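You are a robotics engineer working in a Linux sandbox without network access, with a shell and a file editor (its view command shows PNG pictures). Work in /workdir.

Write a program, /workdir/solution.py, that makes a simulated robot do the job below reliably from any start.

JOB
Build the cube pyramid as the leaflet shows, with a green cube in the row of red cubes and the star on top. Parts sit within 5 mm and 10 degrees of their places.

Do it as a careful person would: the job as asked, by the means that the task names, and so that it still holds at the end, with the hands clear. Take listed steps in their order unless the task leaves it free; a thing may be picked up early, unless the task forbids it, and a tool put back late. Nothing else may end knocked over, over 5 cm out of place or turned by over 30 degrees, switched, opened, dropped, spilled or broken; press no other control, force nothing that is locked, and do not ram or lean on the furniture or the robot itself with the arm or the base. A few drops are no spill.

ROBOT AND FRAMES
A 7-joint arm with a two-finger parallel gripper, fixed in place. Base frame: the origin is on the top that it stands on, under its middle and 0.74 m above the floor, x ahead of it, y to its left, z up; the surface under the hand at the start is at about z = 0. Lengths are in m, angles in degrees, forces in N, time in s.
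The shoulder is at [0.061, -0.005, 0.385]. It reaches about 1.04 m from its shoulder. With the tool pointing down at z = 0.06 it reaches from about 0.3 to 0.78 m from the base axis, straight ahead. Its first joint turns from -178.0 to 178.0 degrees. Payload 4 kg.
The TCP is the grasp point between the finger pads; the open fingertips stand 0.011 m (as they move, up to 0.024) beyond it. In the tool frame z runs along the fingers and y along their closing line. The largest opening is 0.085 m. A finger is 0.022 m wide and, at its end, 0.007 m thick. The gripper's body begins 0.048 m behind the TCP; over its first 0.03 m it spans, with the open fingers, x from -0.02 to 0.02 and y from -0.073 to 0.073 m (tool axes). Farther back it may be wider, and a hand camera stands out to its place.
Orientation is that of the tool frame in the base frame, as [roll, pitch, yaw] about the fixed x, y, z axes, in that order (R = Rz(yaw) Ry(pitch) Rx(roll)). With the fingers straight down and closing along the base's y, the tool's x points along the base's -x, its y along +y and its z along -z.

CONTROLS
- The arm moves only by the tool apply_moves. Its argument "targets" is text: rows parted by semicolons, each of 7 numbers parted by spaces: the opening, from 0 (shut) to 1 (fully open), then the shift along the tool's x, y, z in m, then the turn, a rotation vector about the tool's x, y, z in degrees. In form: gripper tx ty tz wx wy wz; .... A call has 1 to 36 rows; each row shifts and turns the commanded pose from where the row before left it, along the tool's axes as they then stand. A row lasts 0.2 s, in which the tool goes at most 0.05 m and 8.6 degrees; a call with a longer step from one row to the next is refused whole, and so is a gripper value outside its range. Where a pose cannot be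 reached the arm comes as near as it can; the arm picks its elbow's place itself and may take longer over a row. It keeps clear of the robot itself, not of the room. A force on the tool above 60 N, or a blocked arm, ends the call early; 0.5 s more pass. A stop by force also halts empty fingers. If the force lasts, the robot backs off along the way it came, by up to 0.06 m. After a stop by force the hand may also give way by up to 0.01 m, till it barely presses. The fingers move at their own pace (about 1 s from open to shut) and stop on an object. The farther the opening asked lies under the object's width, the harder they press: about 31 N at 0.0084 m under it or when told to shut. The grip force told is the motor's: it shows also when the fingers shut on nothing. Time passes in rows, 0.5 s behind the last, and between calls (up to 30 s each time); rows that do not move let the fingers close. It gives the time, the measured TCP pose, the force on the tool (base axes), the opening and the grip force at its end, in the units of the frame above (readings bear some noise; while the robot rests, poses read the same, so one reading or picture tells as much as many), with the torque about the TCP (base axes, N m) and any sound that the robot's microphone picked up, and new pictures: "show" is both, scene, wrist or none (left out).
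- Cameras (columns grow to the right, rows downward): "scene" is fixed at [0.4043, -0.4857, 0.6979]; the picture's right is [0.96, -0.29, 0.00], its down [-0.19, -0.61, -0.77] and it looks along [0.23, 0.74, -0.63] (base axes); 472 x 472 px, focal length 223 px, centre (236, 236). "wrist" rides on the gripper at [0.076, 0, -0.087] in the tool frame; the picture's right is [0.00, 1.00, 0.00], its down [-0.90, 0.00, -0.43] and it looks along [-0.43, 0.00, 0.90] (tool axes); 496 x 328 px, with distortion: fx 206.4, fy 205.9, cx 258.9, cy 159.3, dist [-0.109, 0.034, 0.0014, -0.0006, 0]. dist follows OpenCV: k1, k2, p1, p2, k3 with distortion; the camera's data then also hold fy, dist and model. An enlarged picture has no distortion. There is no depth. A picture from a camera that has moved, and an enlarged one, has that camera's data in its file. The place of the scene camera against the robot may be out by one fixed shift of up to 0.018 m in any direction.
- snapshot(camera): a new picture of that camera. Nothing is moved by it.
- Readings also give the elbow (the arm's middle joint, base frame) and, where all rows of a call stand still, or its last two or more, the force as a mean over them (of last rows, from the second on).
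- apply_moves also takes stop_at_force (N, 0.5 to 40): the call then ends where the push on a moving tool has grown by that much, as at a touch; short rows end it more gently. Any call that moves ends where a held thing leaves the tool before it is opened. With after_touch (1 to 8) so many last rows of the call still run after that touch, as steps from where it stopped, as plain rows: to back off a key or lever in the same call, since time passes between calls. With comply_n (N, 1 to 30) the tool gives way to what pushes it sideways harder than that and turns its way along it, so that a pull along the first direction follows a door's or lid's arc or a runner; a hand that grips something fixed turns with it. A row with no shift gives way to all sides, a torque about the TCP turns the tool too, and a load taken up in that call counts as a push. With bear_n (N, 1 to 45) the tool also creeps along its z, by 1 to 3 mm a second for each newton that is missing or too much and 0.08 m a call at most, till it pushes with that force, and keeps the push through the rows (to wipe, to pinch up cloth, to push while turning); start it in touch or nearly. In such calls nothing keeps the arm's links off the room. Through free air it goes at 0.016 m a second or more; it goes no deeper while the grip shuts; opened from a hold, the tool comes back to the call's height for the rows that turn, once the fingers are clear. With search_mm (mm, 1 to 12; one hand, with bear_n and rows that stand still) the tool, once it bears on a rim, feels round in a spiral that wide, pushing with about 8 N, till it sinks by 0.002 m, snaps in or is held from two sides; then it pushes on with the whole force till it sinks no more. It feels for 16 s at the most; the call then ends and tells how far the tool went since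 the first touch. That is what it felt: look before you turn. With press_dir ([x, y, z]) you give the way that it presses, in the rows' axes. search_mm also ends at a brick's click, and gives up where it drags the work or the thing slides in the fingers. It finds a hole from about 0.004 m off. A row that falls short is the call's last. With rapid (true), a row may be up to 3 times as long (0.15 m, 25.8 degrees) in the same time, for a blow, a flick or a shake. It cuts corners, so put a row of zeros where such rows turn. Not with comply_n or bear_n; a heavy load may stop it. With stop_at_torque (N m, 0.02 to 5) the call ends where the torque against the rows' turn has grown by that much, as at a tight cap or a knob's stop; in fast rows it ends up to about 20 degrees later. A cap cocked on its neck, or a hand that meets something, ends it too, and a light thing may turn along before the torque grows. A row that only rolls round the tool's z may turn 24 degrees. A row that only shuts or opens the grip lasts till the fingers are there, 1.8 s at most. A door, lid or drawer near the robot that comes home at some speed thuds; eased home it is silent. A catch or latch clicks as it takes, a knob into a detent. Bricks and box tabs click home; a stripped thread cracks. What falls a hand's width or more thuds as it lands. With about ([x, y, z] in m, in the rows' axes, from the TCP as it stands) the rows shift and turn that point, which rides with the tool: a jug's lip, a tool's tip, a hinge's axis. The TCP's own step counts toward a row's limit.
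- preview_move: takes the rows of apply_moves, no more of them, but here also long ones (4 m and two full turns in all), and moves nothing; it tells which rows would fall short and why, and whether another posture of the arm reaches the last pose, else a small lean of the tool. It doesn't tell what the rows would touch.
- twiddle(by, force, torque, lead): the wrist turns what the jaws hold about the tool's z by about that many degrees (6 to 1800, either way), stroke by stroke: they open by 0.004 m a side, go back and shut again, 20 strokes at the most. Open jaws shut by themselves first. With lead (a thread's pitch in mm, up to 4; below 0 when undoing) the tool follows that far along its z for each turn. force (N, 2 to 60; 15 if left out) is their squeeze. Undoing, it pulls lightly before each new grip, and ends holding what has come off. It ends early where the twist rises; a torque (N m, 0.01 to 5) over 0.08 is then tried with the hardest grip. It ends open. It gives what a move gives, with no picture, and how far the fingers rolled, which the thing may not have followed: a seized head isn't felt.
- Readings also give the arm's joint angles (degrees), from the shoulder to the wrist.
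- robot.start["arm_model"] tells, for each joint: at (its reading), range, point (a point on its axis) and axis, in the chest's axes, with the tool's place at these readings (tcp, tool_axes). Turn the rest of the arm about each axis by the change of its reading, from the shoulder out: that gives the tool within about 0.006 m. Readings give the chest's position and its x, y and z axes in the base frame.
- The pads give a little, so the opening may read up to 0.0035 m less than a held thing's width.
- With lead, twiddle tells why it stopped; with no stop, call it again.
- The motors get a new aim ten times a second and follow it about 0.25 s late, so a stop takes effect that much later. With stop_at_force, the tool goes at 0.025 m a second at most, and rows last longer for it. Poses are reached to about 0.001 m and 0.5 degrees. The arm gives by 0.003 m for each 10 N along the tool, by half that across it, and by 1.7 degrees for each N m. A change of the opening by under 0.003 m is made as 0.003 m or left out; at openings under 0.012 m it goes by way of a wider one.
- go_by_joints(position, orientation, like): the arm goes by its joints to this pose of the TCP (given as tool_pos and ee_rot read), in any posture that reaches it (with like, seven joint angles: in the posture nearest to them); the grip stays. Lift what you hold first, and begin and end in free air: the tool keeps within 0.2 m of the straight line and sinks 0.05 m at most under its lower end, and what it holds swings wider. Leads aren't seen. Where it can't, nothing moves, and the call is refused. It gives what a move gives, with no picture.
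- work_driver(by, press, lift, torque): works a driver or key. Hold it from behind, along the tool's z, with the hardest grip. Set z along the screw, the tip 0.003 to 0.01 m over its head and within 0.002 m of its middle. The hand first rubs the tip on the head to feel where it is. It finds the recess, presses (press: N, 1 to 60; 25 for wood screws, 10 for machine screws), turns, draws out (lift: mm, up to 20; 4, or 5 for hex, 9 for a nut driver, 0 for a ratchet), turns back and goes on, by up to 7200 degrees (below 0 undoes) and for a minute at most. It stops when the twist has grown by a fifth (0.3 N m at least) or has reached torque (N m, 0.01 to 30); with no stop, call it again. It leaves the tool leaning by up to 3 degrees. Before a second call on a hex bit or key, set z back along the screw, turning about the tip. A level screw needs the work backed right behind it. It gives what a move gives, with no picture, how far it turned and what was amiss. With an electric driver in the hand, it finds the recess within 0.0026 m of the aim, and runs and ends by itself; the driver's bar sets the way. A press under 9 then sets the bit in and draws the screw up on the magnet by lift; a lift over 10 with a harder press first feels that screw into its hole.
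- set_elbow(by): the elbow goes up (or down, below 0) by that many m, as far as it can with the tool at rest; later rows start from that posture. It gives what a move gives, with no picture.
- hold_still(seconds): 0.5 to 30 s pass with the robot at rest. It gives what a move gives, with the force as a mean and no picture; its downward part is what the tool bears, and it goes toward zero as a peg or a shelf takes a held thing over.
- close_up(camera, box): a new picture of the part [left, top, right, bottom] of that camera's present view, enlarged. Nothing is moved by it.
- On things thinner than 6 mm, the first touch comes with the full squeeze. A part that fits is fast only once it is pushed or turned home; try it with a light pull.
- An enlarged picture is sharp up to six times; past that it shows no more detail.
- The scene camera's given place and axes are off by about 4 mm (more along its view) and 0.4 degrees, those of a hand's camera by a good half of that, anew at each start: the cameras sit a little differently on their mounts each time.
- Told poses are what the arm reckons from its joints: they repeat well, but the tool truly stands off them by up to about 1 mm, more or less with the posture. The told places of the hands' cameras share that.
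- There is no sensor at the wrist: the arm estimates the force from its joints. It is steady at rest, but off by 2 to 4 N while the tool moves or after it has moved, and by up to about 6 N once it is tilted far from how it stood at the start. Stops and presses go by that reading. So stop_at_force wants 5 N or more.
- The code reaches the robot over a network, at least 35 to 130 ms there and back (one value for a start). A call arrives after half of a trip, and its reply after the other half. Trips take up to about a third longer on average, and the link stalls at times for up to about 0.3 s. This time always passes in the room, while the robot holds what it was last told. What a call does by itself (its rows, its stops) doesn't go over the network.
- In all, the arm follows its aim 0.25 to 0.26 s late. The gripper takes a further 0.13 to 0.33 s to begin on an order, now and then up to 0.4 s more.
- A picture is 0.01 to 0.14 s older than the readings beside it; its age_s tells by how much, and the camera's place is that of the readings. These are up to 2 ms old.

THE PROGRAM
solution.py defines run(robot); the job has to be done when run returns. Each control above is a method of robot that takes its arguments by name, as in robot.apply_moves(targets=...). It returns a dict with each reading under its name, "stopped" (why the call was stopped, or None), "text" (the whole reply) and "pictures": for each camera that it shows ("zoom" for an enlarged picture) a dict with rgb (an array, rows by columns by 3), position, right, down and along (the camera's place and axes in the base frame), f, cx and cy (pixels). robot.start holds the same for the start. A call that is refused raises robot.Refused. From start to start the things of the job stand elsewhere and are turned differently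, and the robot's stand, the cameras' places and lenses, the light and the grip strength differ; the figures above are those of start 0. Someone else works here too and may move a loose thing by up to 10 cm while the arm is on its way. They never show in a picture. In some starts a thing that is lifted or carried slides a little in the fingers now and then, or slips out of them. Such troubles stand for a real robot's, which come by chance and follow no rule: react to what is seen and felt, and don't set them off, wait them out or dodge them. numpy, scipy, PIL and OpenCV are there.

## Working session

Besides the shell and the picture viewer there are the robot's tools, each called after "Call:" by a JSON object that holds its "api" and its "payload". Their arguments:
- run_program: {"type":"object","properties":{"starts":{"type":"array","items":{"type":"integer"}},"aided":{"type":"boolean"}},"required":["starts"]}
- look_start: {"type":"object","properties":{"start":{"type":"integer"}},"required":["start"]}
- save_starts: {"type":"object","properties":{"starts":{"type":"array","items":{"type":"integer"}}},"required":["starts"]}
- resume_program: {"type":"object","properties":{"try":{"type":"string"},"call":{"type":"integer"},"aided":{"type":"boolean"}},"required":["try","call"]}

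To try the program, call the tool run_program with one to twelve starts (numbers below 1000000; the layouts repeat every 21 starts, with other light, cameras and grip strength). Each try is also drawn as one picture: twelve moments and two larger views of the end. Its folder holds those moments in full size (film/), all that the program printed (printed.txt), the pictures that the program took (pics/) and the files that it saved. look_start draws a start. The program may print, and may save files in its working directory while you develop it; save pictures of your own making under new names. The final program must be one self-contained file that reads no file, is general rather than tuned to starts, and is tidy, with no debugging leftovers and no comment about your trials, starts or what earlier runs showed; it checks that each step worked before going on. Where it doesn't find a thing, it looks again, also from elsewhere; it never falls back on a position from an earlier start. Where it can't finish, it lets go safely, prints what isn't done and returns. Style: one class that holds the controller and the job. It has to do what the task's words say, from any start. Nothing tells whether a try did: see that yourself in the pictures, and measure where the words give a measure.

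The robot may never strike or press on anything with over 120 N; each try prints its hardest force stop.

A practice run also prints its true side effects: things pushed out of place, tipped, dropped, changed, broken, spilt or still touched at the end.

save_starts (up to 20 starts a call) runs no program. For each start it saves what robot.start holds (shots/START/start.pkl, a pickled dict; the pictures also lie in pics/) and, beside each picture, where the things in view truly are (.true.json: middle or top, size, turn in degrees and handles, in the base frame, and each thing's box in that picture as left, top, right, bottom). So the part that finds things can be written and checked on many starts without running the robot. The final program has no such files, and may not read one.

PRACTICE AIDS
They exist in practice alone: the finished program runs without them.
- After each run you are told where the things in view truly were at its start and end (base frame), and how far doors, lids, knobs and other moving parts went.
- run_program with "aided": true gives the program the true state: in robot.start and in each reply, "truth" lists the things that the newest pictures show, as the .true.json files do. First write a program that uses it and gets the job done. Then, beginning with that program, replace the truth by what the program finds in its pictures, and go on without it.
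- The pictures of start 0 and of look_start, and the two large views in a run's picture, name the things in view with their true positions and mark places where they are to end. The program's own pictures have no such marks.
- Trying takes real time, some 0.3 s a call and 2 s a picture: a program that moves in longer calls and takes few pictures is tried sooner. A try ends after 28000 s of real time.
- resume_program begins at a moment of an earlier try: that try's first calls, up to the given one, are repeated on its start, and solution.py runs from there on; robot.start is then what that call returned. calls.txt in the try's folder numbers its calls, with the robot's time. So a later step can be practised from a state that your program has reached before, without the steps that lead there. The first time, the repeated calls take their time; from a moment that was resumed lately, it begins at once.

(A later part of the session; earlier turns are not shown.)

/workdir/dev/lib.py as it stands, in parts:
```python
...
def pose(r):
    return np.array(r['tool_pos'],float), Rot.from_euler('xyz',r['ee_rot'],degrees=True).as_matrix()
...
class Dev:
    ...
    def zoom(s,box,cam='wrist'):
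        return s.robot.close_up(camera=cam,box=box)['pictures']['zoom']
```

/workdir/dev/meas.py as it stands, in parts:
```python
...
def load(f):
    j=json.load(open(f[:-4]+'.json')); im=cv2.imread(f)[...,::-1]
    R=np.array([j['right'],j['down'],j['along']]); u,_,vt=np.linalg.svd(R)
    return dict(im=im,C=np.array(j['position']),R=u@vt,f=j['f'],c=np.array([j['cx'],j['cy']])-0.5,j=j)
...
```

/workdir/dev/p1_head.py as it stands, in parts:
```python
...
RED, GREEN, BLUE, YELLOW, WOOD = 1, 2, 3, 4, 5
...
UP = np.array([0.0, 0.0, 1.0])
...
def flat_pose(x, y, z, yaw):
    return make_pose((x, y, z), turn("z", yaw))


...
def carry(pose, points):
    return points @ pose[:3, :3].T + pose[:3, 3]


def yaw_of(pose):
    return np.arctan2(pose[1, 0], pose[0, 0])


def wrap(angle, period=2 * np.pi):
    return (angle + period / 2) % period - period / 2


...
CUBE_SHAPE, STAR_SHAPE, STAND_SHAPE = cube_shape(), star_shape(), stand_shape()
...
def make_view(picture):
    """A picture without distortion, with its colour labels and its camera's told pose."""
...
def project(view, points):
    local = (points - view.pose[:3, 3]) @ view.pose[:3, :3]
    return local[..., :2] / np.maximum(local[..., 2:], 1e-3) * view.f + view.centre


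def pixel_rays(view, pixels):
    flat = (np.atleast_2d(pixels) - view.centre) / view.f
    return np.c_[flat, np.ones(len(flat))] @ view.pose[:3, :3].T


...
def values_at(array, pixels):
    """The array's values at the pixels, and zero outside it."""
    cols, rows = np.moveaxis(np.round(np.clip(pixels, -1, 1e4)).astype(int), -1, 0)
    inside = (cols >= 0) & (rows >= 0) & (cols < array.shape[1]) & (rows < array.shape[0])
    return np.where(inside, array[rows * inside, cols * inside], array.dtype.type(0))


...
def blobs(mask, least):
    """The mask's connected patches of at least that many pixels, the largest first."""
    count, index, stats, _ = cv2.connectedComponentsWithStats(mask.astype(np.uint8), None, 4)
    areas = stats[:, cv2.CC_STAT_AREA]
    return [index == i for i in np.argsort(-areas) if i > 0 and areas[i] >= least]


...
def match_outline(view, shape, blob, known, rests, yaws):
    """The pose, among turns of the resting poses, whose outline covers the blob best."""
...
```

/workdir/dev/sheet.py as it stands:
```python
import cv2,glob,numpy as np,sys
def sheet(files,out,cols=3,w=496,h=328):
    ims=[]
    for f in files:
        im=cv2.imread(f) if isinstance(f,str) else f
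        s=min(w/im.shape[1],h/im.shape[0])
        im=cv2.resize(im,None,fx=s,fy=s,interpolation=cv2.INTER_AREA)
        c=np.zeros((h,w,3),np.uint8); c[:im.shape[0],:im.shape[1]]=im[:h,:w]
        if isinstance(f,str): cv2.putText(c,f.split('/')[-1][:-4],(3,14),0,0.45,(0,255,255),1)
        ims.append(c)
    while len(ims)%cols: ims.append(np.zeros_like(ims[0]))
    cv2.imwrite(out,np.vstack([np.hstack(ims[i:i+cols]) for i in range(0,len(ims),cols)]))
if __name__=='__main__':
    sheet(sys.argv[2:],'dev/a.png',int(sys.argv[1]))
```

Call:
{"api": "run_program", "payload": {"starts": [1,2,8,10,11,13,17,19]}}

```text
start 1: the program ran to its end; ended at 11 s after 6 calls; force stops 0; side effects: none; picture: runs/007_start1/film.png
truly, at the start (base frame, m): cube middle [0.149, 0.509, 0.018], turned -61.0 degrees; cube middle [0.217, 0.265, 0.018], turned -31.0 degrees; cube middle [0.762, 0.324, 0.018], turned -174.0 degrees; cube middle [0.602, 0.16, 0.018], turned 86.0 degrees; cube middle [0.504, 0.15, 0.018], turned 62.0 degrees; cube middle [0.346, 0.362, 0.018], turned -11.0 degrees; cube middle [0.81, 0.211, 0.018], turned 6.0 degrees; cube middle [0.651, 0.371, 0.018], turned 7.0 degrees; cube middle [0.392, 0.154, 0.018], turned 90.0 degrees; cube middle [0.521, 0.306, 0.018], turned -91.0 degrees; cube middle [0.411, 0.093, 0.018], turned 169.0 degrees; cube middle [0.27, 0.419, 0.018], turned -160.0 degrees; cube middle [0.685, 0.14, 0.018], turned -115.0 degrees; cube middle [0.449, 0.341, 0.018], turned 174.0 degrees; cube middle [0.151, 0.27, 0.018], turned 87.0 degrees; star topper middle [0.621, 0.242, 0.032], turned -36.0 degrees
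truly, at the end (base frame, m): cube middle [0.149, 0.509, 0.018], turned -61.0 degrees; cube middle [0.217, 0.265, 0.018], turned -31.0 degrees; cube middle [0.762, 0.324, 0.018], turned -174.0 degrees; cube middle [0.602, 0.16, 0.018], turned 86.0 degrees; cube middle [0.504, 0.15, 0.018], turned 62.0 degrees; cube middle [0.346, 0.362, 0.018], turned -11.0 degrees; cube middle [0.81, 0.211, 0.018], turned 6.0 degrees; cube middle [0.651, 0.371, 0.018], turned 7.0 degrees; cube middle [0.392, 0.154, 0.018], turned 90.0 degrees; cube middle [0.521, 0.306, 0.018], turned -91.0 degrees; cube middle [0.411, 0.093, 0.018], turned 169.0 degrees; cube middle [0.27, 0.419, 0.018], turned -160.0 degrees; cube middle [0.685, 0.14, 0.018], turned -115.0 degrees; cube middle [0.449, 0.341, 0.018], turned 174.0 degrees; cube middle [0.151, 0.27, 0.018], turned 87.0 degrees; star topper middle [0.621, 0.242, 0.032], turned -36.0 degrees
go [0.4801 0.2542 0.42  ] err mm [-0.3  0.6  0.4] deg [ 0.1 -0.1  0.1] [14.4, 27.8, -28.6, 70.8, 12.8, 84.4, 138.6] None 1.3 F [0.8, -0.9, 0.0] 0.0853 0.0
go [0.4703 0.2331 0.42  ] err mm [-0.1 -0.1  0.3] deg [-0.1  -0.09  0.01] [11.3, 31.1, -29.0, 66.3, 9.4, 92.8, 142.4] None 2.2 F [-1.5, 0.8, -0.5] 0.0853 0.1
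go [0.4703 0.2331 0.42  ] err mm [ 0.  -0.5  0.1] deg [-0.09  0.   -0.2 ] [16.1, 20.2, -12.0, 80.2, -3.5, 76.1, 63.3] None 5.2 F [-1.4, 0.3, -0.6] 0.0853 0.1
go [0.4703 0.2331 0.42  ] err mm [ 0.6 -0.9  0.2] deg [ 0.3  -0.01  0.04] [35.0, 16.9, 4.0, 84.3, 3.2, 71.3, -32.1] None 8.1 F [0.3, -0.4, -1.7] 0.0853 0.0
go [0.4703 0.2331 0.42  ] err mm [-0.6  0.8 -0.6] deg [-0.41  0.1  -0.32] [48.5, 26.9, 23.9, 71.2, -2.6, 88.2, -116.6] None 11.1 F [1.4, -0.3, 0.2] 0.0853 0.0
done

start 2: the program ran to its end; ended at 14 s after 6 calls; force stops 0; side effects: none; picture: runs/007_start2/film.png
truly, at the start (base frame, m): cube middle [0.287, 0.266, 0.018], turned -177.0 degrees; cube middle [0.24, 0.065, 0.018], turned 73.0 degrees; cube middle [0.395, -0.198, 0.018], turned 29.0 degrees; cube middle [0.632, -0.193, 0.018], turned 123.0 degrees; cube middle [0.507, -0.252, 0.018], turned 56.0 degrees; cube middle [0.48, -0.013, 0.018], turned -18.0 degrees; cube middle [0.497, -0.154, 0.018], turned 136.0 degrees; cube middle [0.341, -0.15, 0.018], turned 112.0 degrees; cube middle [0.47, -0.359, 0.018], turned 168.0 degrees; cube middle [0.258, -0.248, 0.018], turned 67.0 degrees; cube middle [0.24, -0.032, 0.018], turned 70.0 degrees; cube middle [0.413, 0.007, 0.018], turned 143.0 degrees; cube middle [0.772, -0.345, 0.018], turned -63.0 degrees; cube middle [0.54, -0.073, 0.018], turned 94.0 degrees; cube middle [0.283, 0.131, 0.018], turned -140.0 degrees; star topper middle [0.671, -0.249, 0.032], turned -124.0 degrees
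truly, at the end (base frame, m): cube middle [0.287, 0.266, 0.018], turned -177.0 degrees; cube middle [0.24, 0.065, 0.018], turned 73.0 degrees; cube middle [0.395, -0.198, 0.018], turned 29.0 degrees; cube middle [0.632, -0.193, 0.018], turned 123.0 degrees; cube middle [0.507, -0.252, 0.018], turned 56.0 degrees; cube middle [0.48, -0.013, 0.018], turned -18.0 degrees; cube middle [0.497, -0.154, 0.018], turned 136.0 degrees; cube middle [0.341, -0.15, 0.018], turned 112.0 degrees; cube middle [0.47, -0.359, 0.018], turned 168.0 degrees; cube middle [0.258, -0.248, 0.018], turned 67.0 degrees; cube middle [0.24, -0.032, 0.018], turned 70.0 degrees; cube middle [0.413, 0.007, 0.018], turned 143.0 degrees; cube middle [0.772, -0.345, 0.018], turned -63.0 degrees; cube middle [0.54, -0.073, 0.018], turned 94.0 degrees; cube middle [0.283, 0.131, 0.018], turned -140.0 degrees; star topper middle [0.671, -0.249, 0.032], turned -124.0 degrees
go [0.5085 0.192  0.42  ] err mm [-0.3 -0.6  0.7] deg [ 0.1 -0.1  0. ] [1.0, 29.2, -38.4, 71.3, 17.7, 85.2, 142.8] None 1.1 F [1.6, -0.5, -2.1] 0.0852 0.0
go [ 0.4185 -0.116   0.42  ] err mm [0.7 1.2 0.2] deg [0.   0.14 0.02] [-38.9, 17.3, -25.0, 85.7, 2.9, 86.1, 149.1] None 4.0 F [0.9, 1.0, -2.2] 0.0852 0.1
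go [ 0.4185 -0.116   0.42  ] err mm [ 0.2  0.3 -0.4] deg [-0.21  0.07 -0.11] [-34.3, 7.7, -11.3, 96.5, -6.5, 72.8, 69.8] None 7.0 F [0.1, -0.5, -0.9] 0.0852 0.1
go [ 0.4185 -0.116   0.42  ] err mm [-0.4 -0.3 -0.6] deg [-0.   -0.14  0.02] [-22.0, 4.5, -7.9, 100.1, 5.4, 68.0, -32.6] None 10.7 F [0.7, -1.1, 0.9] 0.0852 0.1
go [ 0.4185 -0.116   0.42  ] err mm [-0.6 -0.6  0.6] deg [ 0.21 -0.07  0.09] [-11.6, 12.7, 1.2, 89.9, 6.8, 82.1, -123.4] None 13.7 F [0.6, -1.0, 0.6] 0.0852 0.1
done

start 8: the program ran to its end; ended at 9 s after 5 calls; force stops 0; side effects: none; picture: runs/007_start8/film.png
truly, at the start (base frame, m): cube middle [0.545, 0.053, 0.018], turned -41.0 degrees; cube middle [0.479, 0.149, 0.018], turned -171.0 degrees; cube middle [0.705, 0.46, 0.018], turned 135.0 degrees; cube middle [0.558, 0.376, 0.018], turned -101.0 degrees; cube middle [0.543, 0.472, 0.018], turned 112.0 degrees; cube middle [0.337, 0.012, 0.018], turned -44.0 degrees; cube middle [0.503, 0.423, 0.018], turned 117.0 degrees; cube middle [0.162, 0.068, 0.018], turned 162.0 degrees; cube middle [0.562, 0.236, 0.018], turned -33.0 degrees; cube middle [0.612, 0.291, 0.018], turned 95.0 degrees; cube middle [0.365, 0.243, 0.018], turned -91.0 degrees; cube middle [0.263, 0.092, 0.018], turned 50.0 degrees; cube middle [0.681, 0.322, 0.018], turned 48.0 degrees; cube middle [0.325, 0.318, 0.018], turned -175.0 degrees; cube middle [0.45, 0.336, 0.018], turned -170.0 degrees; star topper middle [0.515, 0.657, 0.032], turned 39.0 degrees
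truly, at the end (base frame, m): cube middle [0.545, 0.053, 0.018], turned -41.0 degrees; cube middle [0.479, 0.149, 0.018], turned -171.0 degrees; cube middle [0.705, 0.46, 0.018], turned 135.0 degrees; cube middle [0.558, 0.376, 0.018], turned -101.0 degrees; cube middle [0.543, 0.472, 0.018], turned 112.0 degrees; cube middle [0.337, 0.012, 0.018], turned -44.0 degrees; cube middle [0.503, 0.423, 0.018], turned 117.0 degrees; cube middle [0.162, 0.068, 0.018], turned 162.0 degrees; cube middle [0.562, 0.236, 0.018], turned -33.0 degrees; cube middle [0.612, 0.291, 0.018], turned 95.0 degrees; cube middle [0.365, 0.243, 0.018], turned -91.0 degrees; cube middle [0.263, 0.092, 0.018], turned 50.0 degrees; cube middle [0.681, 0.322, 0.018], turned 48.0 degrees; cube middle [0.325, 0.318, 0.018], turned -175.0 degrees; cube middle [0.45, 0.336, 0.018], turned -170.0 degrees; star topper middle [0.515, 0.657, 0.032], turned 39.0 degrees
go [0.5406 0.1565 0.42  ] err mm [-0.7  0.2  0.3] deg [ 0.1 -0.1  0. ] [-4.8, 32.8, -43.0, 67.4, 21.7, 87.4, 145.8] None 1.5 F [1.0, -0.1, -1.3] 0.0853 0.1
go [0.4525 0.2515 0.42  ] err mm [ 0.2  0.3 -0.9] deg [-0.35  0.07 -0.26] [6.0, 27.7, -35.8, 73.7, 7.5, 84.5, 95.3] None 3.4 F [2.2, -1.4, -0.5] 0.0853 0.1
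go [0.4525 0.2515 0.42  ] err mm [0.1 0.1 0.8] deg [0.21 0.07 0.13] [18.2, 16.6, -17.3, 85.6, 3.3, 69.9, 9.8] None 6.3 F [0.9, -0.5, -2.1] 0.0853 0.2
go [0.4525 0.2515 0.42  ] err mm [ 0.9  0.2 -0.5] deg [ 0.28 -0.28  0.16] [38.0, 20.5, -0.1, 79.3, 8.7, 78.9, -84.5] None 9.3 F [1.0, 0.6, -0.7] 0.0853 0.1
done

start 10: the program ran to its end; ended at 12 s after 6 calls; force stops 0; side effects: none; picture: runs/007_start10/film.png
truly, at the start (base frame, m): cube middle [0.088, 0.304, 0.018], turned 131.0 degrees; cube middle [0.17, 0.294, 0.018], turned 37.0 degrees; cube middle [0.441, 0.682, 0.018], turned 32.0 degrees; cube middle [0.371, 0.348, 0.018], turned -117.0 degrees; cube middle [0.453, 0.6, 0.018], turned -17.0 degrees; cube middle [0.009, 0.298, 0.018], turned 15.0 degrees; cube middle [0.224, 0.618, 0.018], turned -157.0 degrees; cube middle [0.254, 0.332, 0.018], turned -109.0 degrees; cube middle [0.547, 0.694, 0.018], turned 143.0 degrees; cube middle [0.28, 0.671, 0.018], turned -49.0 degrees; cube middle [0.028, 0.392, 0.018], turned -94.0 degrees; cube middle [0.15, 0.43, 0.018], turned -7.0 degrees; cube middle [0.509, 0.524, 0.018], turned -143.0 degrees; cube middle [0.136, 0.351, 0.018], turned -109.0 degrees; cube middle [0.353, 0.419, 0.018], turned 81.0 degrees; star topper middle [0.3, 0.793, 0.032], turned 1.0 degrees
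truly, at the end (base frame, m): cube middle [0.088, 0.304, 0.018], turned 131.0 degrees; cube middle [0.17, 0.294, 0.018], turned 37.0 degrees; cube middle [0.441, 0.682, 0.018], turned 32.0 degrees; cube middle [0.371, 0.348, 0.018], turned -117.0 degrees; cube middle [0.453, 0.6, 0.018], turned -17.0 degrees; cube middle [0.009, 0.298, 0.018], turned 15.0 degrees; cube middle [0.224, 0.618, 0.018], turned -157.0 degrees; cube middle [0.254, 0.332, 0.018], turned -109.0 degrees; cube middle [0.547, 0.694, 0.018], turned 143.0 degrees; cube middle [0.28, 0.671, 0.018], turned -49.0 degrees; cube middle [0.028, 0.392, 0.018], turned -94.0 degrees; cube middle [0.15, 0.43, 0.018], turned -7.0 degrees; cube middle [0.509, 0.524, 0.018], turned -143.0 degrees; cube middle [0.136, 0.351, 0.018], turned -109.0 degrees; cube middle [0.353, 0.419, 0.018], turned 81.0 degrees; star topper middle [0.3, 0.793, 0.032], turned 1.0 degrees
go [0.1132 0.4422 0.42  ] err mm [-0.2 -1.   0.9] deg [ 0.2 -0.   0. ] [77.2, 19.0, -8.4, 80.9, 2.8, 80.2, 94.4] None 1.6 F [0.1, -1.5, -0.4] 0.0853 0.0
go [0.2685 0.474  0.42  ] err mm [ 0.6  0.2 -0.6] deg [-0.06  0.22  0.18] [57.1, 37.0, -15.7, 53.6, 5.2, 98.2, 152.2] None 3.3 F [0.5, -0.8, 2.2] 0.0853 0.0
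go [0.2685 0.474  0.42  ] err mm [-1.   0.2  0. ] deg [-0.22 -0.2  -0.4 ] [63.7, 26.5, 3.7, 69.9, -9.6, 81.1, 72.5] None 6.3 F [1.0, 0.8, 0.8] 0.0853 0.0
go [0.2685 0.474  0.42  ] err mm [ 0.7  0.2 -0.7] deg [ 0.28 -0.02  0.13] [83.3, 23.6, 23.7, 76.2, -6.8, 73.7, -18.5] None 9.2 F [0.6, -0.9, -0.2] 0.0853 0.1
go [0.2685 0.474  0.42  ] err mm [-0.4  0.1 -0.1] deg [-0.3  -0.27 -0.2 ] [91.9, 35.9, 43.8, 61.4, -15.2, 92.9, -102.4] None 12.2 F [0.1, -1.3, 2.4] 0.0853 0.0
done

start 11: the program ran to its end; ended at 14 s after 6 calls; force stops 0; side effects: none; picture: runs/007_start11/film.png
truly, at the start (base frame, m): cube middle [0.781, 0.351, 0.018], turned 144.0 degrees; cube middle [0.729, 0.26, 0.018], turned 23.0 degrees; cube middle [0.473, -0.194, 0.018], turned 146.0 degrees; cube middle [0.511, 0.32, 0.018], turned 71.0 degrees; cube middle [0.269, -0.045, 0.018], turned -46.0 degrees; cube middle [0.879, 0.267, 0.018], turned -175.0 degrees; cube middle [0.373, 0.237, 0.018], turned 94.0 degrees; cube middle [0.599, 0.039, 0.018], turned -162.0 degrees; cube middle [0.448, 0.057, 0.018], turned -109.0 degrees; cube middle [0.451, 0.27, 0.018], turned -20.0 degrees; cube middle [0.649, 0.1, 0.018], turned 156.0 degrees; cube middle [0.714, 0.17, 0.018], turned -78.0 degrees; cube middle [0.325, -0.173, 0.018], turned -163.0 degrees; cube middle [0.604, 0.309, 0.018], turned 22.0 degrees; cube middle [0.6, 0.136, 0.018], turned -120.0 degrees; star topper middle [0.355, 0.091, 0.032], turned 11.0 degrees
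truly, at the end (base frame, m): cube middle [0.781, 0.351, 0.018], turned 144.0 degrees; cube middle [0.729, 0.26, 0.018], turned 23.0 degrees; cube middle [0.473, -0.194, 0.018], turned 146.0 degrees; cube middle [0.511, 0.32, 0.018], turned 71.0 degrees; cube middle [0.269, -0.045, 0.018], turned -46.0 degrees; cube middle [0.879, 0.267, 0.018], turned -175.0 degrees; cube middle [0.373, 0.237, 0.018], turned 94.0 degrees; cube middle [0.599, 0.039, 0.018], turned -162.0 degrees; cube middle [0.448, 0.057, 0.018], turned -109.0 degrees; cube middle [0.451, 0.27, 0.018], turned -20.0 degrees; cube middle [0.649, 0.1, 0.018], turned 156.0 degrees; cube middle [0.714, 0.17, 0.018], turned -78.0 degrees; cube middle [0.325, -0.173, 0.018], turned -163.0 degrees; cube middle [0.604, 0.309, 0.018], turned 22.0 degrees; cube middle [0.6, 0.136, 0.018], turned -120.0 degrees; star topper middle [0.355, 0.091, 0.032], turned 11.0 degrees
go [ 0.4985 -0.2154  0.42  ] err mm [-0.1  0.4  0.7] deg [-0.1 -0.1  0.1] [-8.7, 25.8, 29.0, 72.9, -12.2, 84.2, -143.5] None 1.4 F [0.9, 0.7, -0.2] 0.085 0.0
go [0.5281 0.156  0.42  ] err mm [ 0.9 -1.4 -0.1] deg [ 0.07  0.21 -0.23] [26.9, 31.9, 13.0, 61.3, -2.8, 95.1, -150.6] None 4.6 F [0.4, 1.0, 0.2] 0.085 0.0
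go [0.5281 0.156  0.42  ] err mm [ 0.2 -0.4 -0.4] deg [-0.14  0.14  0.17] [20.3, 23.2, -4.6, 75.4, 10.1, 78.9, -71.1] None 7.6 F [1.5, 1.0, 0.6] 0.085 0.0
go [0.5281 0.156  0.42  ] err mm [-0.3 -0.5  0.4] deg [ 0.01 -0.29 -0.13] [-1.9, 21.8, -26.2, 79.8, 6.5, 72.3, 21.3] None 10.8 F [1.8, 0.6, -0.8] 0.085 0.0
go [0.5281 0.156  0.42  ] err mm [ 0.5  0.3 -0.3] deg [0.15 0.29 0.22] [-8.9, 35.6, -45.3, 64.7, 15.8, 91.1, 104.1] None 13.8 F [0.8, 0.8, 0.1] 0.085 0.1
done

start 13: the program ran to its end; ended at 9 s after 5 calls; force stops 0; side effects: none; picture: runs/007_start13/film.png
truly, at the start (base frame, m): cube middle [0.656, 0.571, 0.018], turned 28.0 degrees; cube middle [0.701, 0.346, 0.018], turned -41.0 degrees; cube middle [0.212, 0.03, 0.018], turned -174.0 degrees; cube middle [0.544, 0.197, 0.018], turned 77.0 degrees; cube middle [0.32, 0.44, 0.018], turned -31.0 degrees; cube middle [0.374, 0.512, 0.018], turned 123.0 degrees; cube middle [0.131, 0.28, 0.018], turned -80.0 degrees; cube middle [0.614, 0.326, 0.018], turned -51.0 degrees; cube middle [0.341, 0.166, 0.018], turned -14.0 degrees; cube middle [0.379, -0.099, 0.018], turned 15.0 degrees; cube middle [0.518, 0.294, 0.018], turned -127.0 degrees; cube middle [0.505, 0.505, 0.018], turned 175.0 degrees; cube middle [0.313, 0.238, 0.018], turned -166.0 degrees; cube middle [0.833, 0.589, 0.018], turned -26.0 degrees; cube middle [0.633, 0.413, 0.018], turned 72.0 degrees; star topper middle [0.374, 0.36, 0.032], turned 168.0 degrees
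truly, at the end (base frame, m): cube middle [0.656, 0.571, 0.018], turned 28.0 degrees; cube middle [0.701, 0.346, 0.018], turned -41.0 degrees; cube middle [0.212, 0.03, 0.018], turned -174.0 degrees; cube middle [0.544, 0.197, 0.018], turned 77.0 degrees; cube middle [0.32, 0.44, 0.018], turned -31.0 degrees; cube middle [0.374, 0.512, 0.018], turned 123.0 degrees; cube middle [0.131, 0.28, 0.018], turned -80.0 degrees; cube middle [0.614, 0.326, 0.018], turned -51.0 degrees; cube middle [0.341, 0.166, 0.018], turned -14.0 degrees; cube middle [0.379, -0.099, 0.018], turned 15.0 degrees; cube middle [0.518, 0.294, 0.018], turned -127.0 degrees; cube middle [0.505, 0.505, 0.018], turned 175.0 degrees; cube middle [0.313, 0.238, 0.018], turned -166.0 degrees; cube middle [0.833, 0.589, 0.018], turned -26.0 degrees; cube middle [0.633, 0.413, 0.018], turned 72.0 degrees; star topper middle [0.374, 0.36, 0.032], turned 168.0 degrees
go [0.5382 0.0772 0.42  ] err mm [ 0.  -0.5  0.7] deg [ 0.  -0.1 -0. ] [-22.0, 34.5, -58.3, 71.7, 28.8, 88.4, 148.0] None 1.2 F [1.0, 0.1, 0.8] 0.0851 0.1
go [0.4457 0.3012 0.42  ] err mm [ 0.   1.7 -0.8] deg [-0.07 -0.07 -0.2 ] [7.7, 33.1, -47.0, 69.4, 15.2, 86.1, 84.4] None 3.0 F [1.3, -1.1, 0.1] 0.0851 0.1
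go [0.4457 0.3012 0.42  ] err mm [ 0.2 -0.7  0.2] deg [-0.07  0.35  0.13] [19.6, 20.9, -25.4, 80.9, 8.7, 71.9, 0.1] None 6.1 F [0.6, -0.2, -0.1] 0.0851 0.1
go [0.4457 0.3012 0.42  ] err mm [-0.2  0.2 -0.1] deg [ 0.14 -0.28  0.05] [40.4, 24.4, -4.7, 73.3, 10.7, 82.1, -91.1] None 9.1 F [0.7, -1.0, -0.2] 0.0851 0.0
done

start 17: the program ran to its end; ended at 13 s after 5 calls; force stops 0; side effects: none; picture: runs/007_start17/film.png
truly, at the start (base frame, m): cube middle [0.54, 0.058, 0.018], turned -148.0 degrees; cube middle [0.258, -0.08, 0.018], turned -84.0 degrees; cube middle [0.492, 0.352, 0.018], turned -38.0 degrees; cube middle [0.472, 0.478, 0.018], turned 62.0 degrees; cube middle [0.567, 0.364, 0.018], turned -29.0 degrees; cube middle [0.184, 0.141, 0.018], turned 84.0 degrees; cube middle [0.42, 0.394, 0.018], turned 81.0 degrees; cube middle [0.563, 0.233, 0.018], turned 64.0 degrees; cube middle [0.762, 0.303, 0.018], turned -102.0 degrees; cube middle [0.665, 0.358, 0.018], turned -88.0 degrees; cube middle [0.146, 0.238, 0.018], turned -85.0 degrees; cube middle [0.431, 0.089, 0.018], turned -83.0 degrees; cube middle [0.554, 0.517, 0.018], turned 73.0 degrees; cube middle [0.361, 0.299, 0.018], turned -84.0 degrees; cube middle [0.303, 0.227, 0.018], turned 83.0 degrees; star topper middle [0.666, 0.257, 0.032], turned 133.0 degrees
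truly, at the end (base frame, m): cube middle [0.54, 0.058, 0.018], turned -148.0 degrees; cube middle [0.258, -0.08, 0.018], turned -84.0 degrees; cube middle [0.492, 0.352, 0.018], turned -38.0 degrees; cube middle [0.472, 0.478, 0.018], turned 62.0 degrees; cube middle [0.567, 0.364, 0.018], turned -29.0 degrees; cube middle [0.184, 0.141, 0.018], turned 84.0 degrees; cube middle [0.42, 0.394, 0.018], turned 81.0 degrees; cube middle [0.563, 0.233, 0.018], turned 64.0 degrees; cube middle [0.762, 0.303, 0.018], turned -102.0 degrees; cube middle [0.665, 0.358, 0.018], turned -88.0 degrees; cube middle [0.146, 0.238, 0.018], turned -85.0 degrees; cube middle [0.431, 0.089, 0.018], turned -83.0 degrees; cube middle [0.554, 0.517, 0.018], turned 73.0 degrees; cube middle [0.361, 0.299, 0.018], turned -84.0 degrees; cube middle [0.303, 0.227, 0.018], turned 83.0 degrees; star topper middle [0.666, 0.257, 0.032], turned 133.0 degrees
go [0.0957 0.3637 0.42  ] err mm [  0.1  -0.1 -39.6] deg [ 0.4 -0.1  0. ] [72.6, 10.0, -13.8, 100.7, 2.6, 69.2, 92.9] stopped in row 3: the arm was blocked (arm near the robot's body); the commanded pose is now the measured one 2.1 F [-0.2, -1.0, -1.5] 0.085 0.1
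go [0.477  0.2666 0.42  ] err mm [-1.1  0.7 -1. ] deg [-0.28  0.    0.33] [32.5, 27.4, 8.5, 68.7, -11.7, 87.3, 111.3] None 5.3 F [0.5, -0.4, -0.1] 0.085 0.0
go [0.477  0.2666 0.42  ] err mm [ 1.7 -1.8 -0.1] deg [ 0.36  0.06 -0.25] [50.5, 20.4, 29.1, 81.6, -13.8, 72.6, 24.4] None 9.2 F [-1.3, 0.4, 0.0] 0.085 0.1
go [0.477  0.2666 0.42  ] err mm [ 0.5  0.6 -0.1] deg [-0.15 -0.15 -0.2 ] [66.9, 29.6, 50.1, 74.0, -14.4, 82.6, -65.1] None 12.3 F [0.1, -0.9, 0.0] 0.085 0.0
done

start 19: the program ran to its end; ended at 12 s after 6 calls; force stops 0; side effects: none; picture: runs/007_start19/film.png
truly, at the start (base frame, m): cube middle [0.236, -0.282, 0.018], turned -173.0 degrees; cube middle [0.139, -0.339, 0.018], turned -73.0 degrees; cube middle [0.256, -0.619, 0.018], turned 77.0 degrees; cube middle [0.22, -0.211, 0.018], turned -10.0 degrees; cube middle [0.275, -0.438, 0.018], turned 47.0 degrees; cube middle [0.353, -0.21, 0.018], turned 87.0 degrees; cube middle [0.14, -0.555, 0.018], turned -4.0 degrees; cube middle [0.353, -0.469, 0.018], turned 42.0 degrees; cube middle [0.222, -0.738, 0.018], turned -161.0 degrees; cube middle [0.309, -0.719, 0.018], turned 162.0 degrees; cube middle [0.266, -0.058, 0.018], turned 82.0 degrees; cube middle [0.28, -0.126, 0.018], turned 165.0 degrees; cube middle [0.307, -0.545, 0.018], turned -76.0 degrees; cube middle [0.093, -0.198, 0.018], turned -35.0 degrees; cube middle [0.109, -0.49, 0.018], turned 7.0 degrees; star topper middle [0.316, -0.368, 0.032], turned -180.0 degrees
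truly, at the end (base frame, m): cube middle [0.236, -0.282, 0.018], turned -173.0 degrees; cube middle [0.139, -0.339, 0.018], turned -73.0 degrees; cube middle [0.256, -0.619, 0.018], turned 77.0 degrees; cube middle [0.22, -0.211, 0.018], turned -10.0 degrees; cube middle [0.275, -0.438, 0.018], turned 47.0 degrees; cube middle [0.353, -0.21, 0.018], turned 87.0 degrees; cube middle [0.14, -0.555, 0.018], turned -4.0 degrees; cube middle [0.353, -0.469, 0.018], turned 42.0 degrees; cube middle [0.222, -0.738, 0.018], turned -161.0 degrees; cube middle [0.309, -0.719, 0.018], turned 162.0 degrees; cube middle [0.266, -0.058, 0.018], turned 82.0 degrees; cube middle [0.28, -0.126, 0.018], turned 165.0 degrees; cube middle [0.307, -0.545, 0.018], turned -76.0 degrees; cube middle [0.093, -0.198, 0.018], turned -35.0 degrees; cube middle [0.109, -0.49, 0.018], turned 7.0 degrees; star topper middle [0.316, -0.368, 0.032], turned -180.0 degrees
go [ 0.0809 -0.5373  0.42  ] err mm [0.1 0.6 0.9] deg [-0.1  0.1  0. ] [-76.8, 32.5, 21.9, 60.7, -11.5, 88.7, -84.2] None 1.8 F [1.2, -0.8, -1.0] 0.0852 0.1
go [ 0.1969 -0.4094  0.42  ] err mm [ 0.6 -0.1  0.1] deg [-0.4  -0.19 -0.14] [-51.8, 19.3, 20.5, 81.8, 1.4, 82.4, -109.0] None 3.1 F [1.4, -1.4, -0.9] 0.0852 0.1
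go [ 0.1969 -0.4094  0.42  ] err mm [-1.1 -0.9 -0.3] deg [0.69 0.3  0.06] [-63.3, 11.7, 8.1, 91.4, 1.2, 69.7, -19.2] None 6.1 F [0.8, -2.7, -1.6] 0.0852 0.0
go [ 0.1969 -0.4094  0.42  ] err mm [0.7 0.3 0. ] deg [-0.4   0.09  0.14] [-81.5, 15.3, -5.4, 86.7, -6.9, 75.8, 78.1] None 9.1 F [0.6, -0.9, -1.1] 0.0852 0.1
go [ 0.1969 -0.4094  0.42  ] err mm [-0.8  0.1 -0.5] deg [ 0.21 -0.3   0.05] [-86.4, 24.6, -20.3, 74.8, 4.6, 90.0, 157.0] None 12.1 F [0.3, -0.6, -0.4] 0.0852 0.1
done
```

```bash
cd /workdir; python3 - <<'E'
import glob,sys
sys.path.insert(0,'/workdir/dev')
from sheet import sheet
f=[]
for s in (2,10,13,17):
    w=sorted(glob.glob(f'runs/007_start{s}/pics/*wrist.png'))[1:]
    f+=(w+[f'runs/007_start{s}/pics/000_scene.png'])[:4]
sheet(f,'dev/a.png',4,400,270)
sheet([glob.glob(f'runs/007_start{s}/pics/*zoom.png')[0] for s in (1,2,8,10,11,13,17,19)],'dev/b.png',4,400,400)
E
```

```text
(no output)
```

View /workdir/dev/a.png

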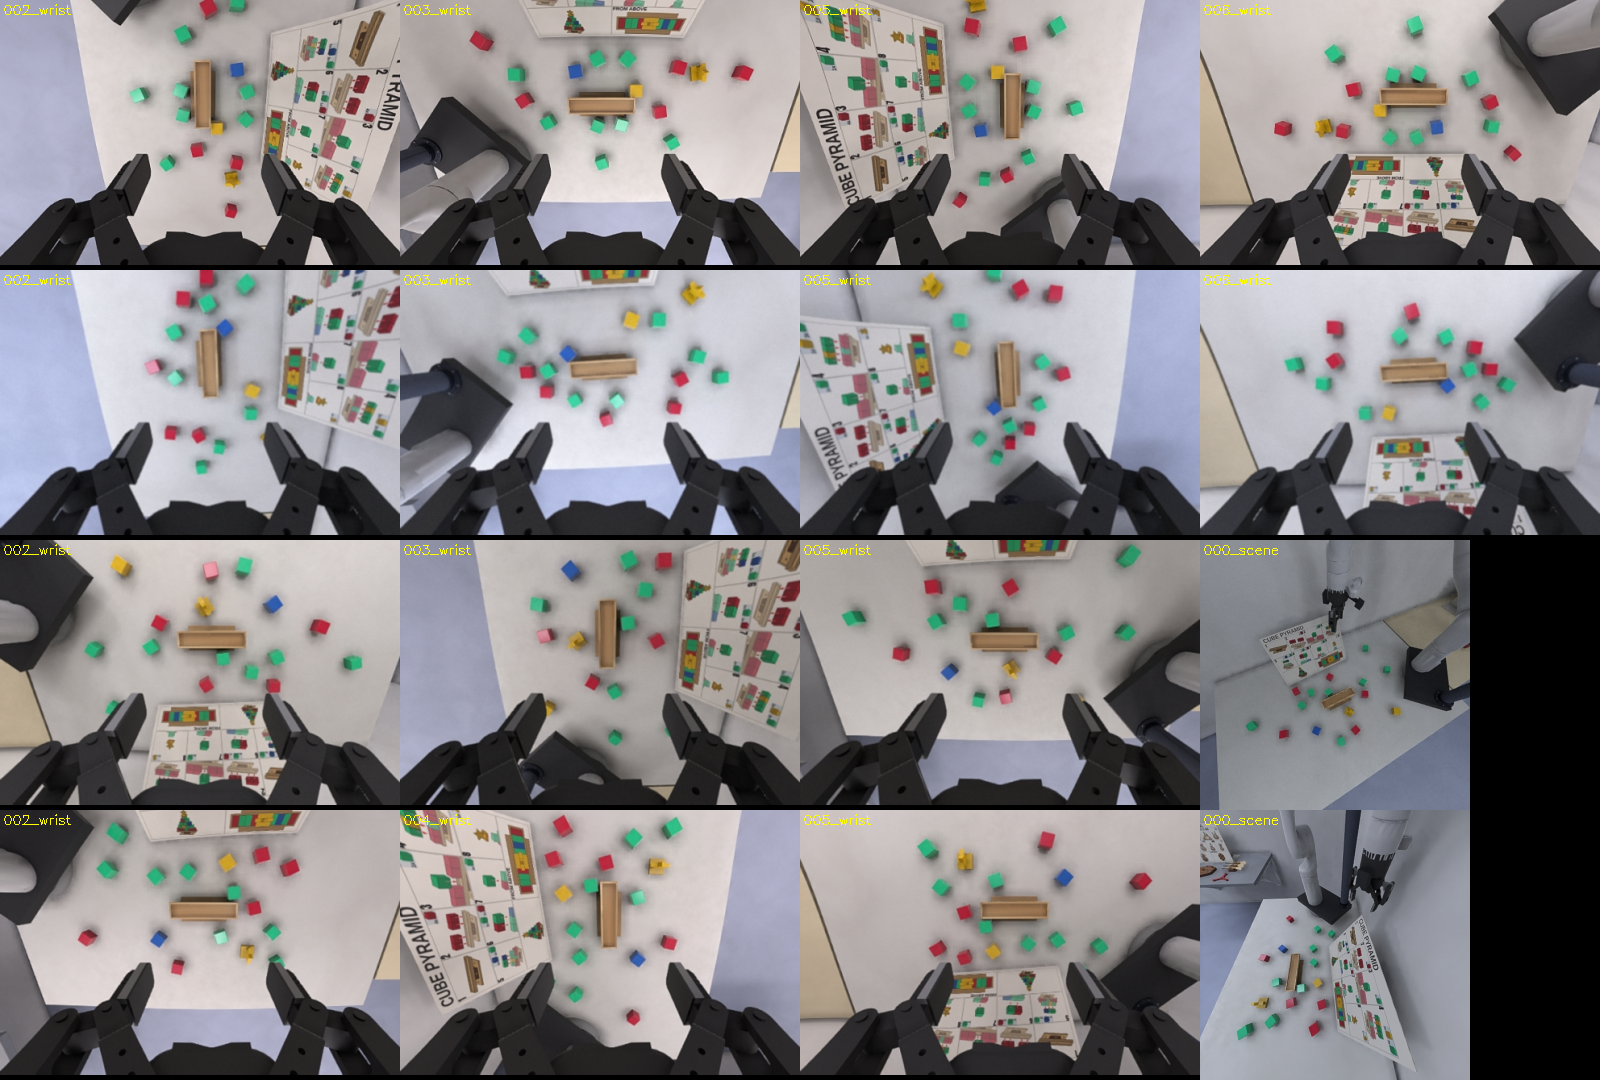

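View /workdir/dev/b.png

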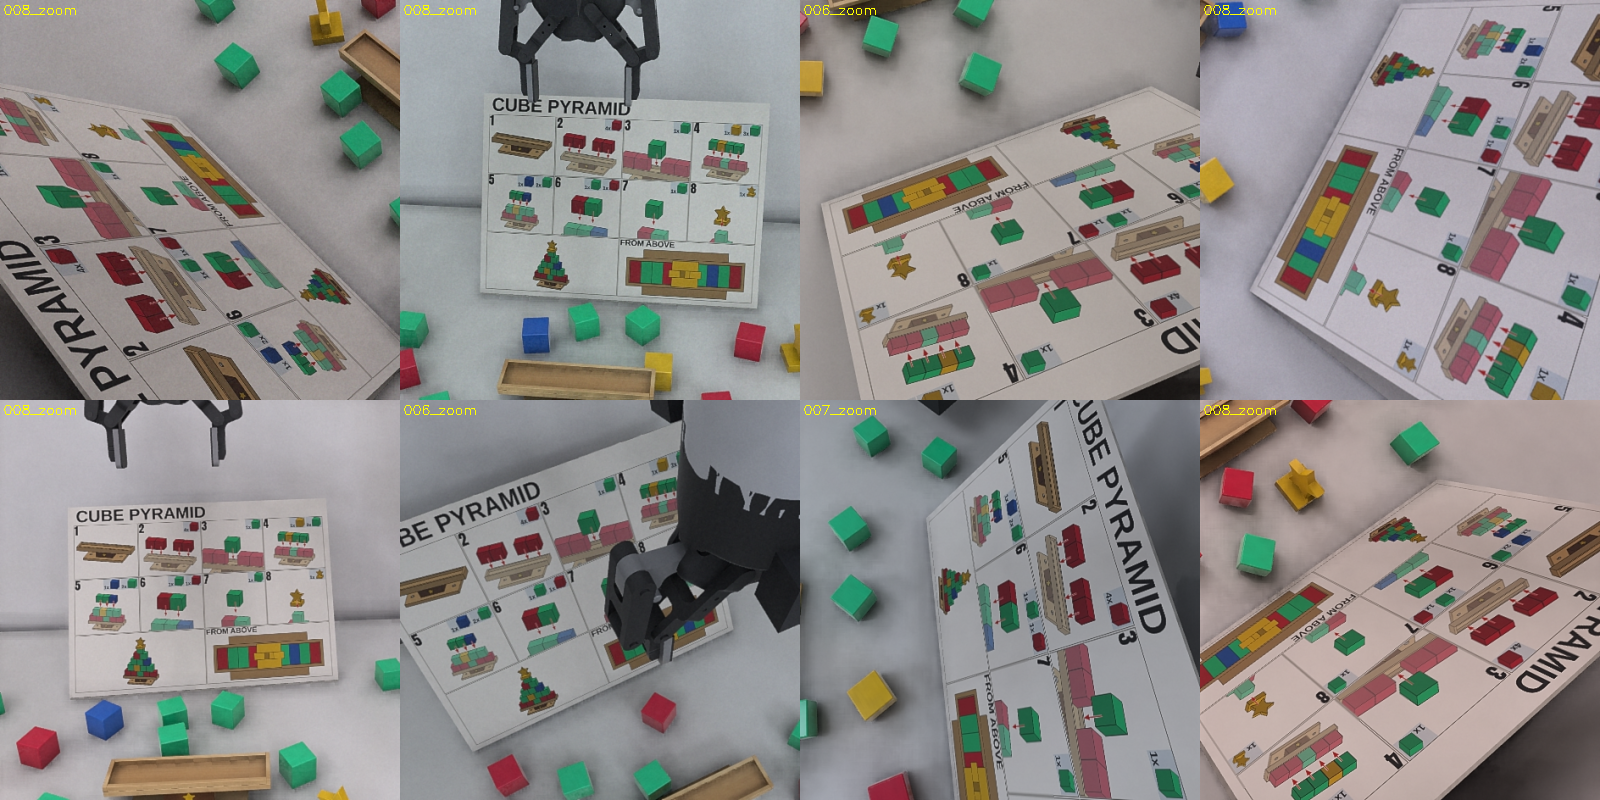

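```bash
cd /workdir; cat > dev/vw.py <<'E'
import sys,json,glob,cv2,numpy as np
sys.path.insert(0,'/workdir/dev')
def pic(f):
    j=json.load(open(f[:-4]+'.json')); j['rgb']=cv2.imread(f)[...,::-1].copy(); return j
E
cat > dev/t2.py <<'E'
from vw import *
from p1_head import *
# SIFT triangulation on the leaflet
for s in (2,17,13,1):
    V=[make_view(pic(f)) for f in sorted(glob.glob(f'runs/007_start{s}/pics/*wrist.png'))]
    sift=cv2.SIFT_create(contrastThreshold=0.02)
    F=[sift.detectAndCompute(cv2.resize(np.clip(v.image.mean(2)*200,0,255).astype(np.uint8),None,fx=2,fy=2,interpolation=cv2.INTER_CUBIC),None) for v in V]
    P=[]
    for a,b in itertools.combinations(range(len(V)),2):
        for m,n in cv2.BFMatcher().knnMatch(F[a][1],F[b][1],k=2):
            if m.distance<0.75*n.distance:
                ra=pixel_rays(V[a],np.array(F[a][0][m.queryIdx].pt)/2-.25)[0]; rb=pixel_rays(V[b],np.array(F[b][0][m.trainIdx].pt)/2-.25)[0]
                ea,eb=V[a].pose[:3,3],V[b].pose[:3,3]
                if np.linalg.norm(ea-eb)<0.08: continue
                t=np.linalg.lstsq(np.c_[ra,-rb],eb-ea,rcond=None)[0]
                pa,pb=ea+t[0]*ra,eb+t[1]*rb
                if np.linalg.norm(pa-pb)<0.006 and t.min()>0.1 and 0.045<pa[2]<0.3: P.append((pa+pb)/2)
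    P=np.array(P); best=None
    rng=np.random.default_rng(0)
    for _ in range(500):
        q=P[rng.choice(len(P),3,replace=False)]; n=np.cross(q[1]-q[0],q[2]-q[0]); n/=np.linalg.norm(n)+1e-12
        k=np.abs((P-q[0])@n)<0.004
        if best is None or k.sum()>best.sum(): best=k
    c=P[best].mean(0); n=np.linalg.svd(P[best]-c)[2][2]; n*=np.sign(n[2])
    print(s,len(P),best.sum(),'lean',np.degrees(np.arcsin(n[2])).round(1),'yaw',np.degrees(np.arctan2(n[1],n[0])).round(1))
    if s==2:
        ex=np.cross(UP,n); ex/=np.linalg.norm(ex); ey=np.cross(n,ex); o=c-ey*c[2]/ey[2]
        ims=[]
        for v in (make_view(pic(glob.glob(f'runs/007_start{s}/pics/*zoom.png')[0])),V[1],V[3]):
            u,w=np.meshgrid(np.arange(-260,260)*1e-3,np.arange(360,-20,-1)*1e-3)
            px=project(v,o+u[...,None]*ex+w[...,None]*ey).astype(np.float32)
            im=np.clip(cv2.remap(v.image,px[...,0],px[...,1],1)*200,0,255).astype(np.uint8)[...,::-1].copy()
            for k in range(10,520,50): cv2.line(im,(k,0),(k,8),(0,0,255))
            for k in range(10,380,50): cv2.line(im,(0,k),(8,k),(0,0,255))
            ims.append(im)
        cv2.imwrite('dev/a.png',np.hstack(ims)); np.save('dev/leaf.npy',np.array([o,ex,ey,n]))
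E
cd dev; ln -sfn ../runs runs; ln -sfn ../shots shots; ln -sfn . dev; python3 t2.py
```

```text
2 616 616 lean 59.0 yaw -127.5
17 96 96 lean 56.3 yaw -33.6
13 269 269 lean 47.2 yaw 137.5
1 153 153 lean 68.9 yaw -111.8
```

View /workdir/dev/a.png

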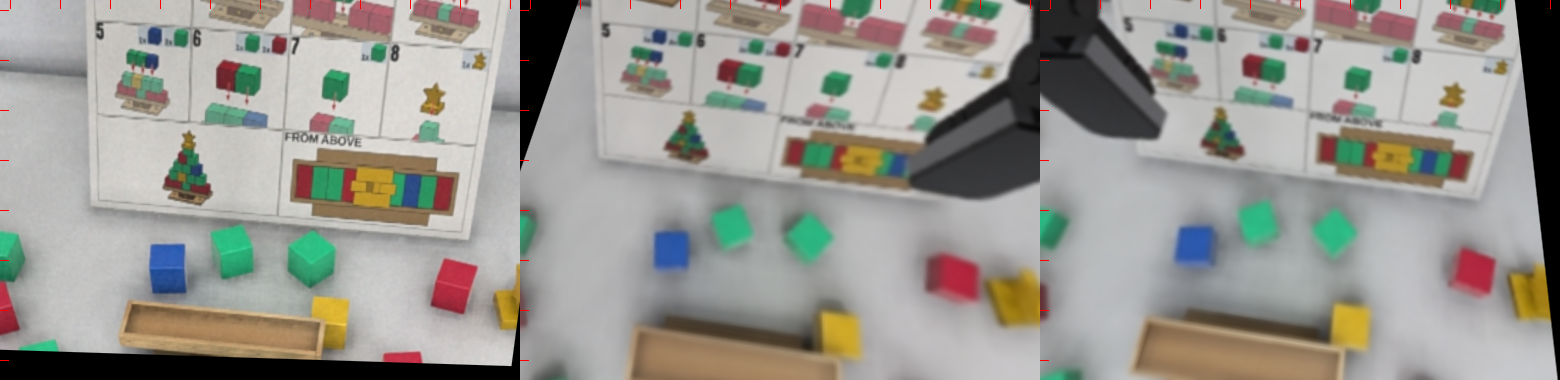

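```bash
cd /workdir/dev; sed -i 's|n/=np.linalg.norm(n)+1e-12|n=n/np.linalg.norm(n) if np.linalg.norm(n)>1e-3 else np.array([np.nan]*3)|' t2.py; python3 t2.py
```

```text
2 616 385 lean 31.9 yaw -135.4
17 96 73 lean 30.1 yaw -40.1
13 269 172 lean 30.7 yaw 138.1
1 153 57 lean 27.1 yaw -88.8
```

View /workdir/dev/a.png

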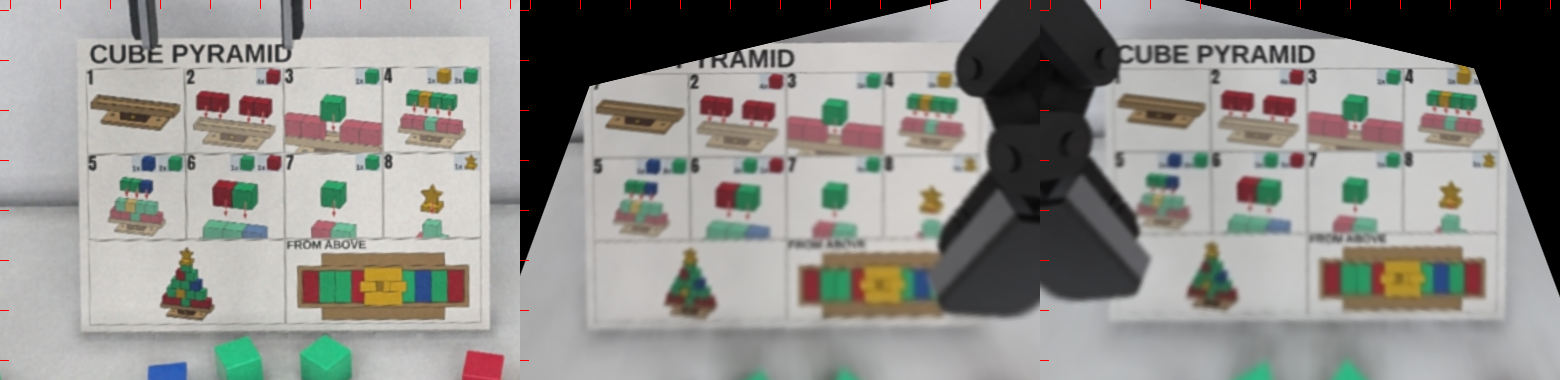

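```bash
cd /workdir/dev; cat > t3.py <<'E'
from vw import *
from p1_head import *
from sheet import sheet
T=cv2.imread('a.png')[38:330,80:490,::-1].astype(np.float32)/200
np.save('leafT.npy',T)
H,W=T.shape[:2]
def chroma(im): 
    m=im.mean(2,keepdims=True); return (im-m)/(m+0.3)
Tc=cv2.GaussianBlur(chroma(T),(0,0),3)
uu,vv=np.meshgrid(np.arange(5,W-5,4),np.arange(30,H-3,4)); tc=Tc[vv,uu].reshape(-1,3)
U=(uu.ravel()+.5)/W-.5; Vv=1-(vv.ravel()+.5)/H
def card(x,y,yaw,lean,z0,w,h,U,Vv):
    return carry(flat_pose(x,y,0,yaw),np.c_[U*w,Vv*h*np.sin(lean),z0+Vv*h*np.cos(lean)])
def stand(V):
    best=(0,None)
    for v in V[1:]:
        known=v.valid&~np.isin(v.labels,(1,2,3,4))
        for b in blobs(v.labels==WOOD,200)[:3]:
            r=match_outline(v,STAND_SHAPE,b,known,[np.eye(4)],np.radians(np.arange(0,180,1.5)))
            if r[0]>best[0]: best=r
    return best[1]
ims=[]
for s in (1,2,8,10,11,13,17,19):
    V=[make_view(pic(f)) for f in sorted(glob.glob(f'runs/007_start{s}/pics/*wrist.png'))]
    S=stand(V)
    C=[cv2.GaussianBlur(chroma(v.image),(0,0),1.0) for v in V]
    ok=[v.valid&(cv2.blur(v.image.mean(2),(7,7))>0.35) for v in V]
    def res(p):
        P=card(*p,U,Vv); r=[]
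        for v,c,o in zip(V,C,ok):
            px=project(v,P); k=values_at(o,px)
            val=np.stack([map_coordinates(c[...,i],[px[:,1],px[:,0]],order=1) for i in range(3)],-1)
            r.append(((val-tc)*k[:,None]-tc*(~k)[:,None]*0.0).ravel())
        return np.concatenate(r)
    def corr(p):
        P=card(*p,U[::5],Vv[::5]); return sum((c[tuple(np.clip(project(v,P).round().astype(int)[:,::-1],0,np.array(c.shape[:2])-1).T)]*tc[::5]).sum() for v,c in zip(V,C))
    cand=[]
    for flip in (0,np.pi):
        F=S@flat_pose(0,0,0,flip)
        for du in np.arange(-.08,.081,.01):
            for dv in np.arange(.14,.27,.01):
                for da in np.radians([-6,-3,0,3,6]):
                    q=carry(F,np.array([du,dv,0])); p=[q[0],q[1],yaw_of(F)+da,.52,.03,.4,.285]; cand.append((corr(p),p,F))
    _,p,F=max(cand,key=lambda k:k[0])
    p=least_squares(res,p,x_scale=0.01,loss='soft_l1',f_scale=0.05,diff_step=1e-3).x
    q=carry(np.linalg.inv(F),np.array([p[0],p[1],0]))
    print(s,'stand',F[:2,3].round(3),np.degrees(yaw_of(F)).round(1),'leaf rel',q[:2].round(3),np.degrees(wrap(p[2]-yaw_of(F))).round(1),'lean',np.degrees(p[3]).round(1),p[4:].round(3))
    # top view from the scene camera in the stand's frame
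    v=make_view(pic(f'runs/007_start{s}/pics/000_scene.png'))
    a,b=np.meshgrid(np.arange(-.8,.8,.004),np.arange(.6,-.5,-.004))
    px=project(v,carry(F,np.stack([a,b,0*a],-1))).astype(np.float32)
    im=np.clip(cv2.remap(v.image,px[...,0],px[...,1],1)*190,0,255).astype(np.uint8)[...,::-1].copy()
    for k in range(0,275,25): cv2.line(im,(0,k),(10 if k!=150 else 400,k),(0,0,255))
    ims.append(im)
sheet(ims,'a.png',4,400,275)
E
python3 t3.py
```

```text
1 stand [0.454 0.251] 1.5 leaf rel [-0.004  0.216] -1.6 lean 33.3 [0.026 0.41  0.284]
2 stand [ 0.398 -0.119] -43.5 leaf rel [0.029 0.198] -2.2 lean 30.1 [0.009 0.415 0.296]
8 stand [0.468 0.254] 45.0 leaf rel [-0.045  0.219] 1.8 lean 32.0 [0.018 0.416 0.293]
10 stand [0.253 0.463] 43.5 leaf rel [-0.058  0.225] 0.8 lean 31.7 [0.001 0.424 0.3  ]
11 stand [0.525 0.171] -135.0 leaf rel [0.003 0.216] 2.6 lean 32.6 [0.017 0.419 0.291]
13 stand [0.45  0.311] -136.5 leaf rel [-0.035  0.224] 3.3 lean 30.6 [0.003 0.428 0.302]
17 stand [0.466 0.253] 45.0 leaf rel [0.059 0.205] 4.1 lean 33.3 [0.015 0.416 0.289]
19 stand [ 0.204 -0.407] -88.5 leaf rel [0.02  0.189] -2.9 lean 31.2 [0.027 0.41  0.291]
```

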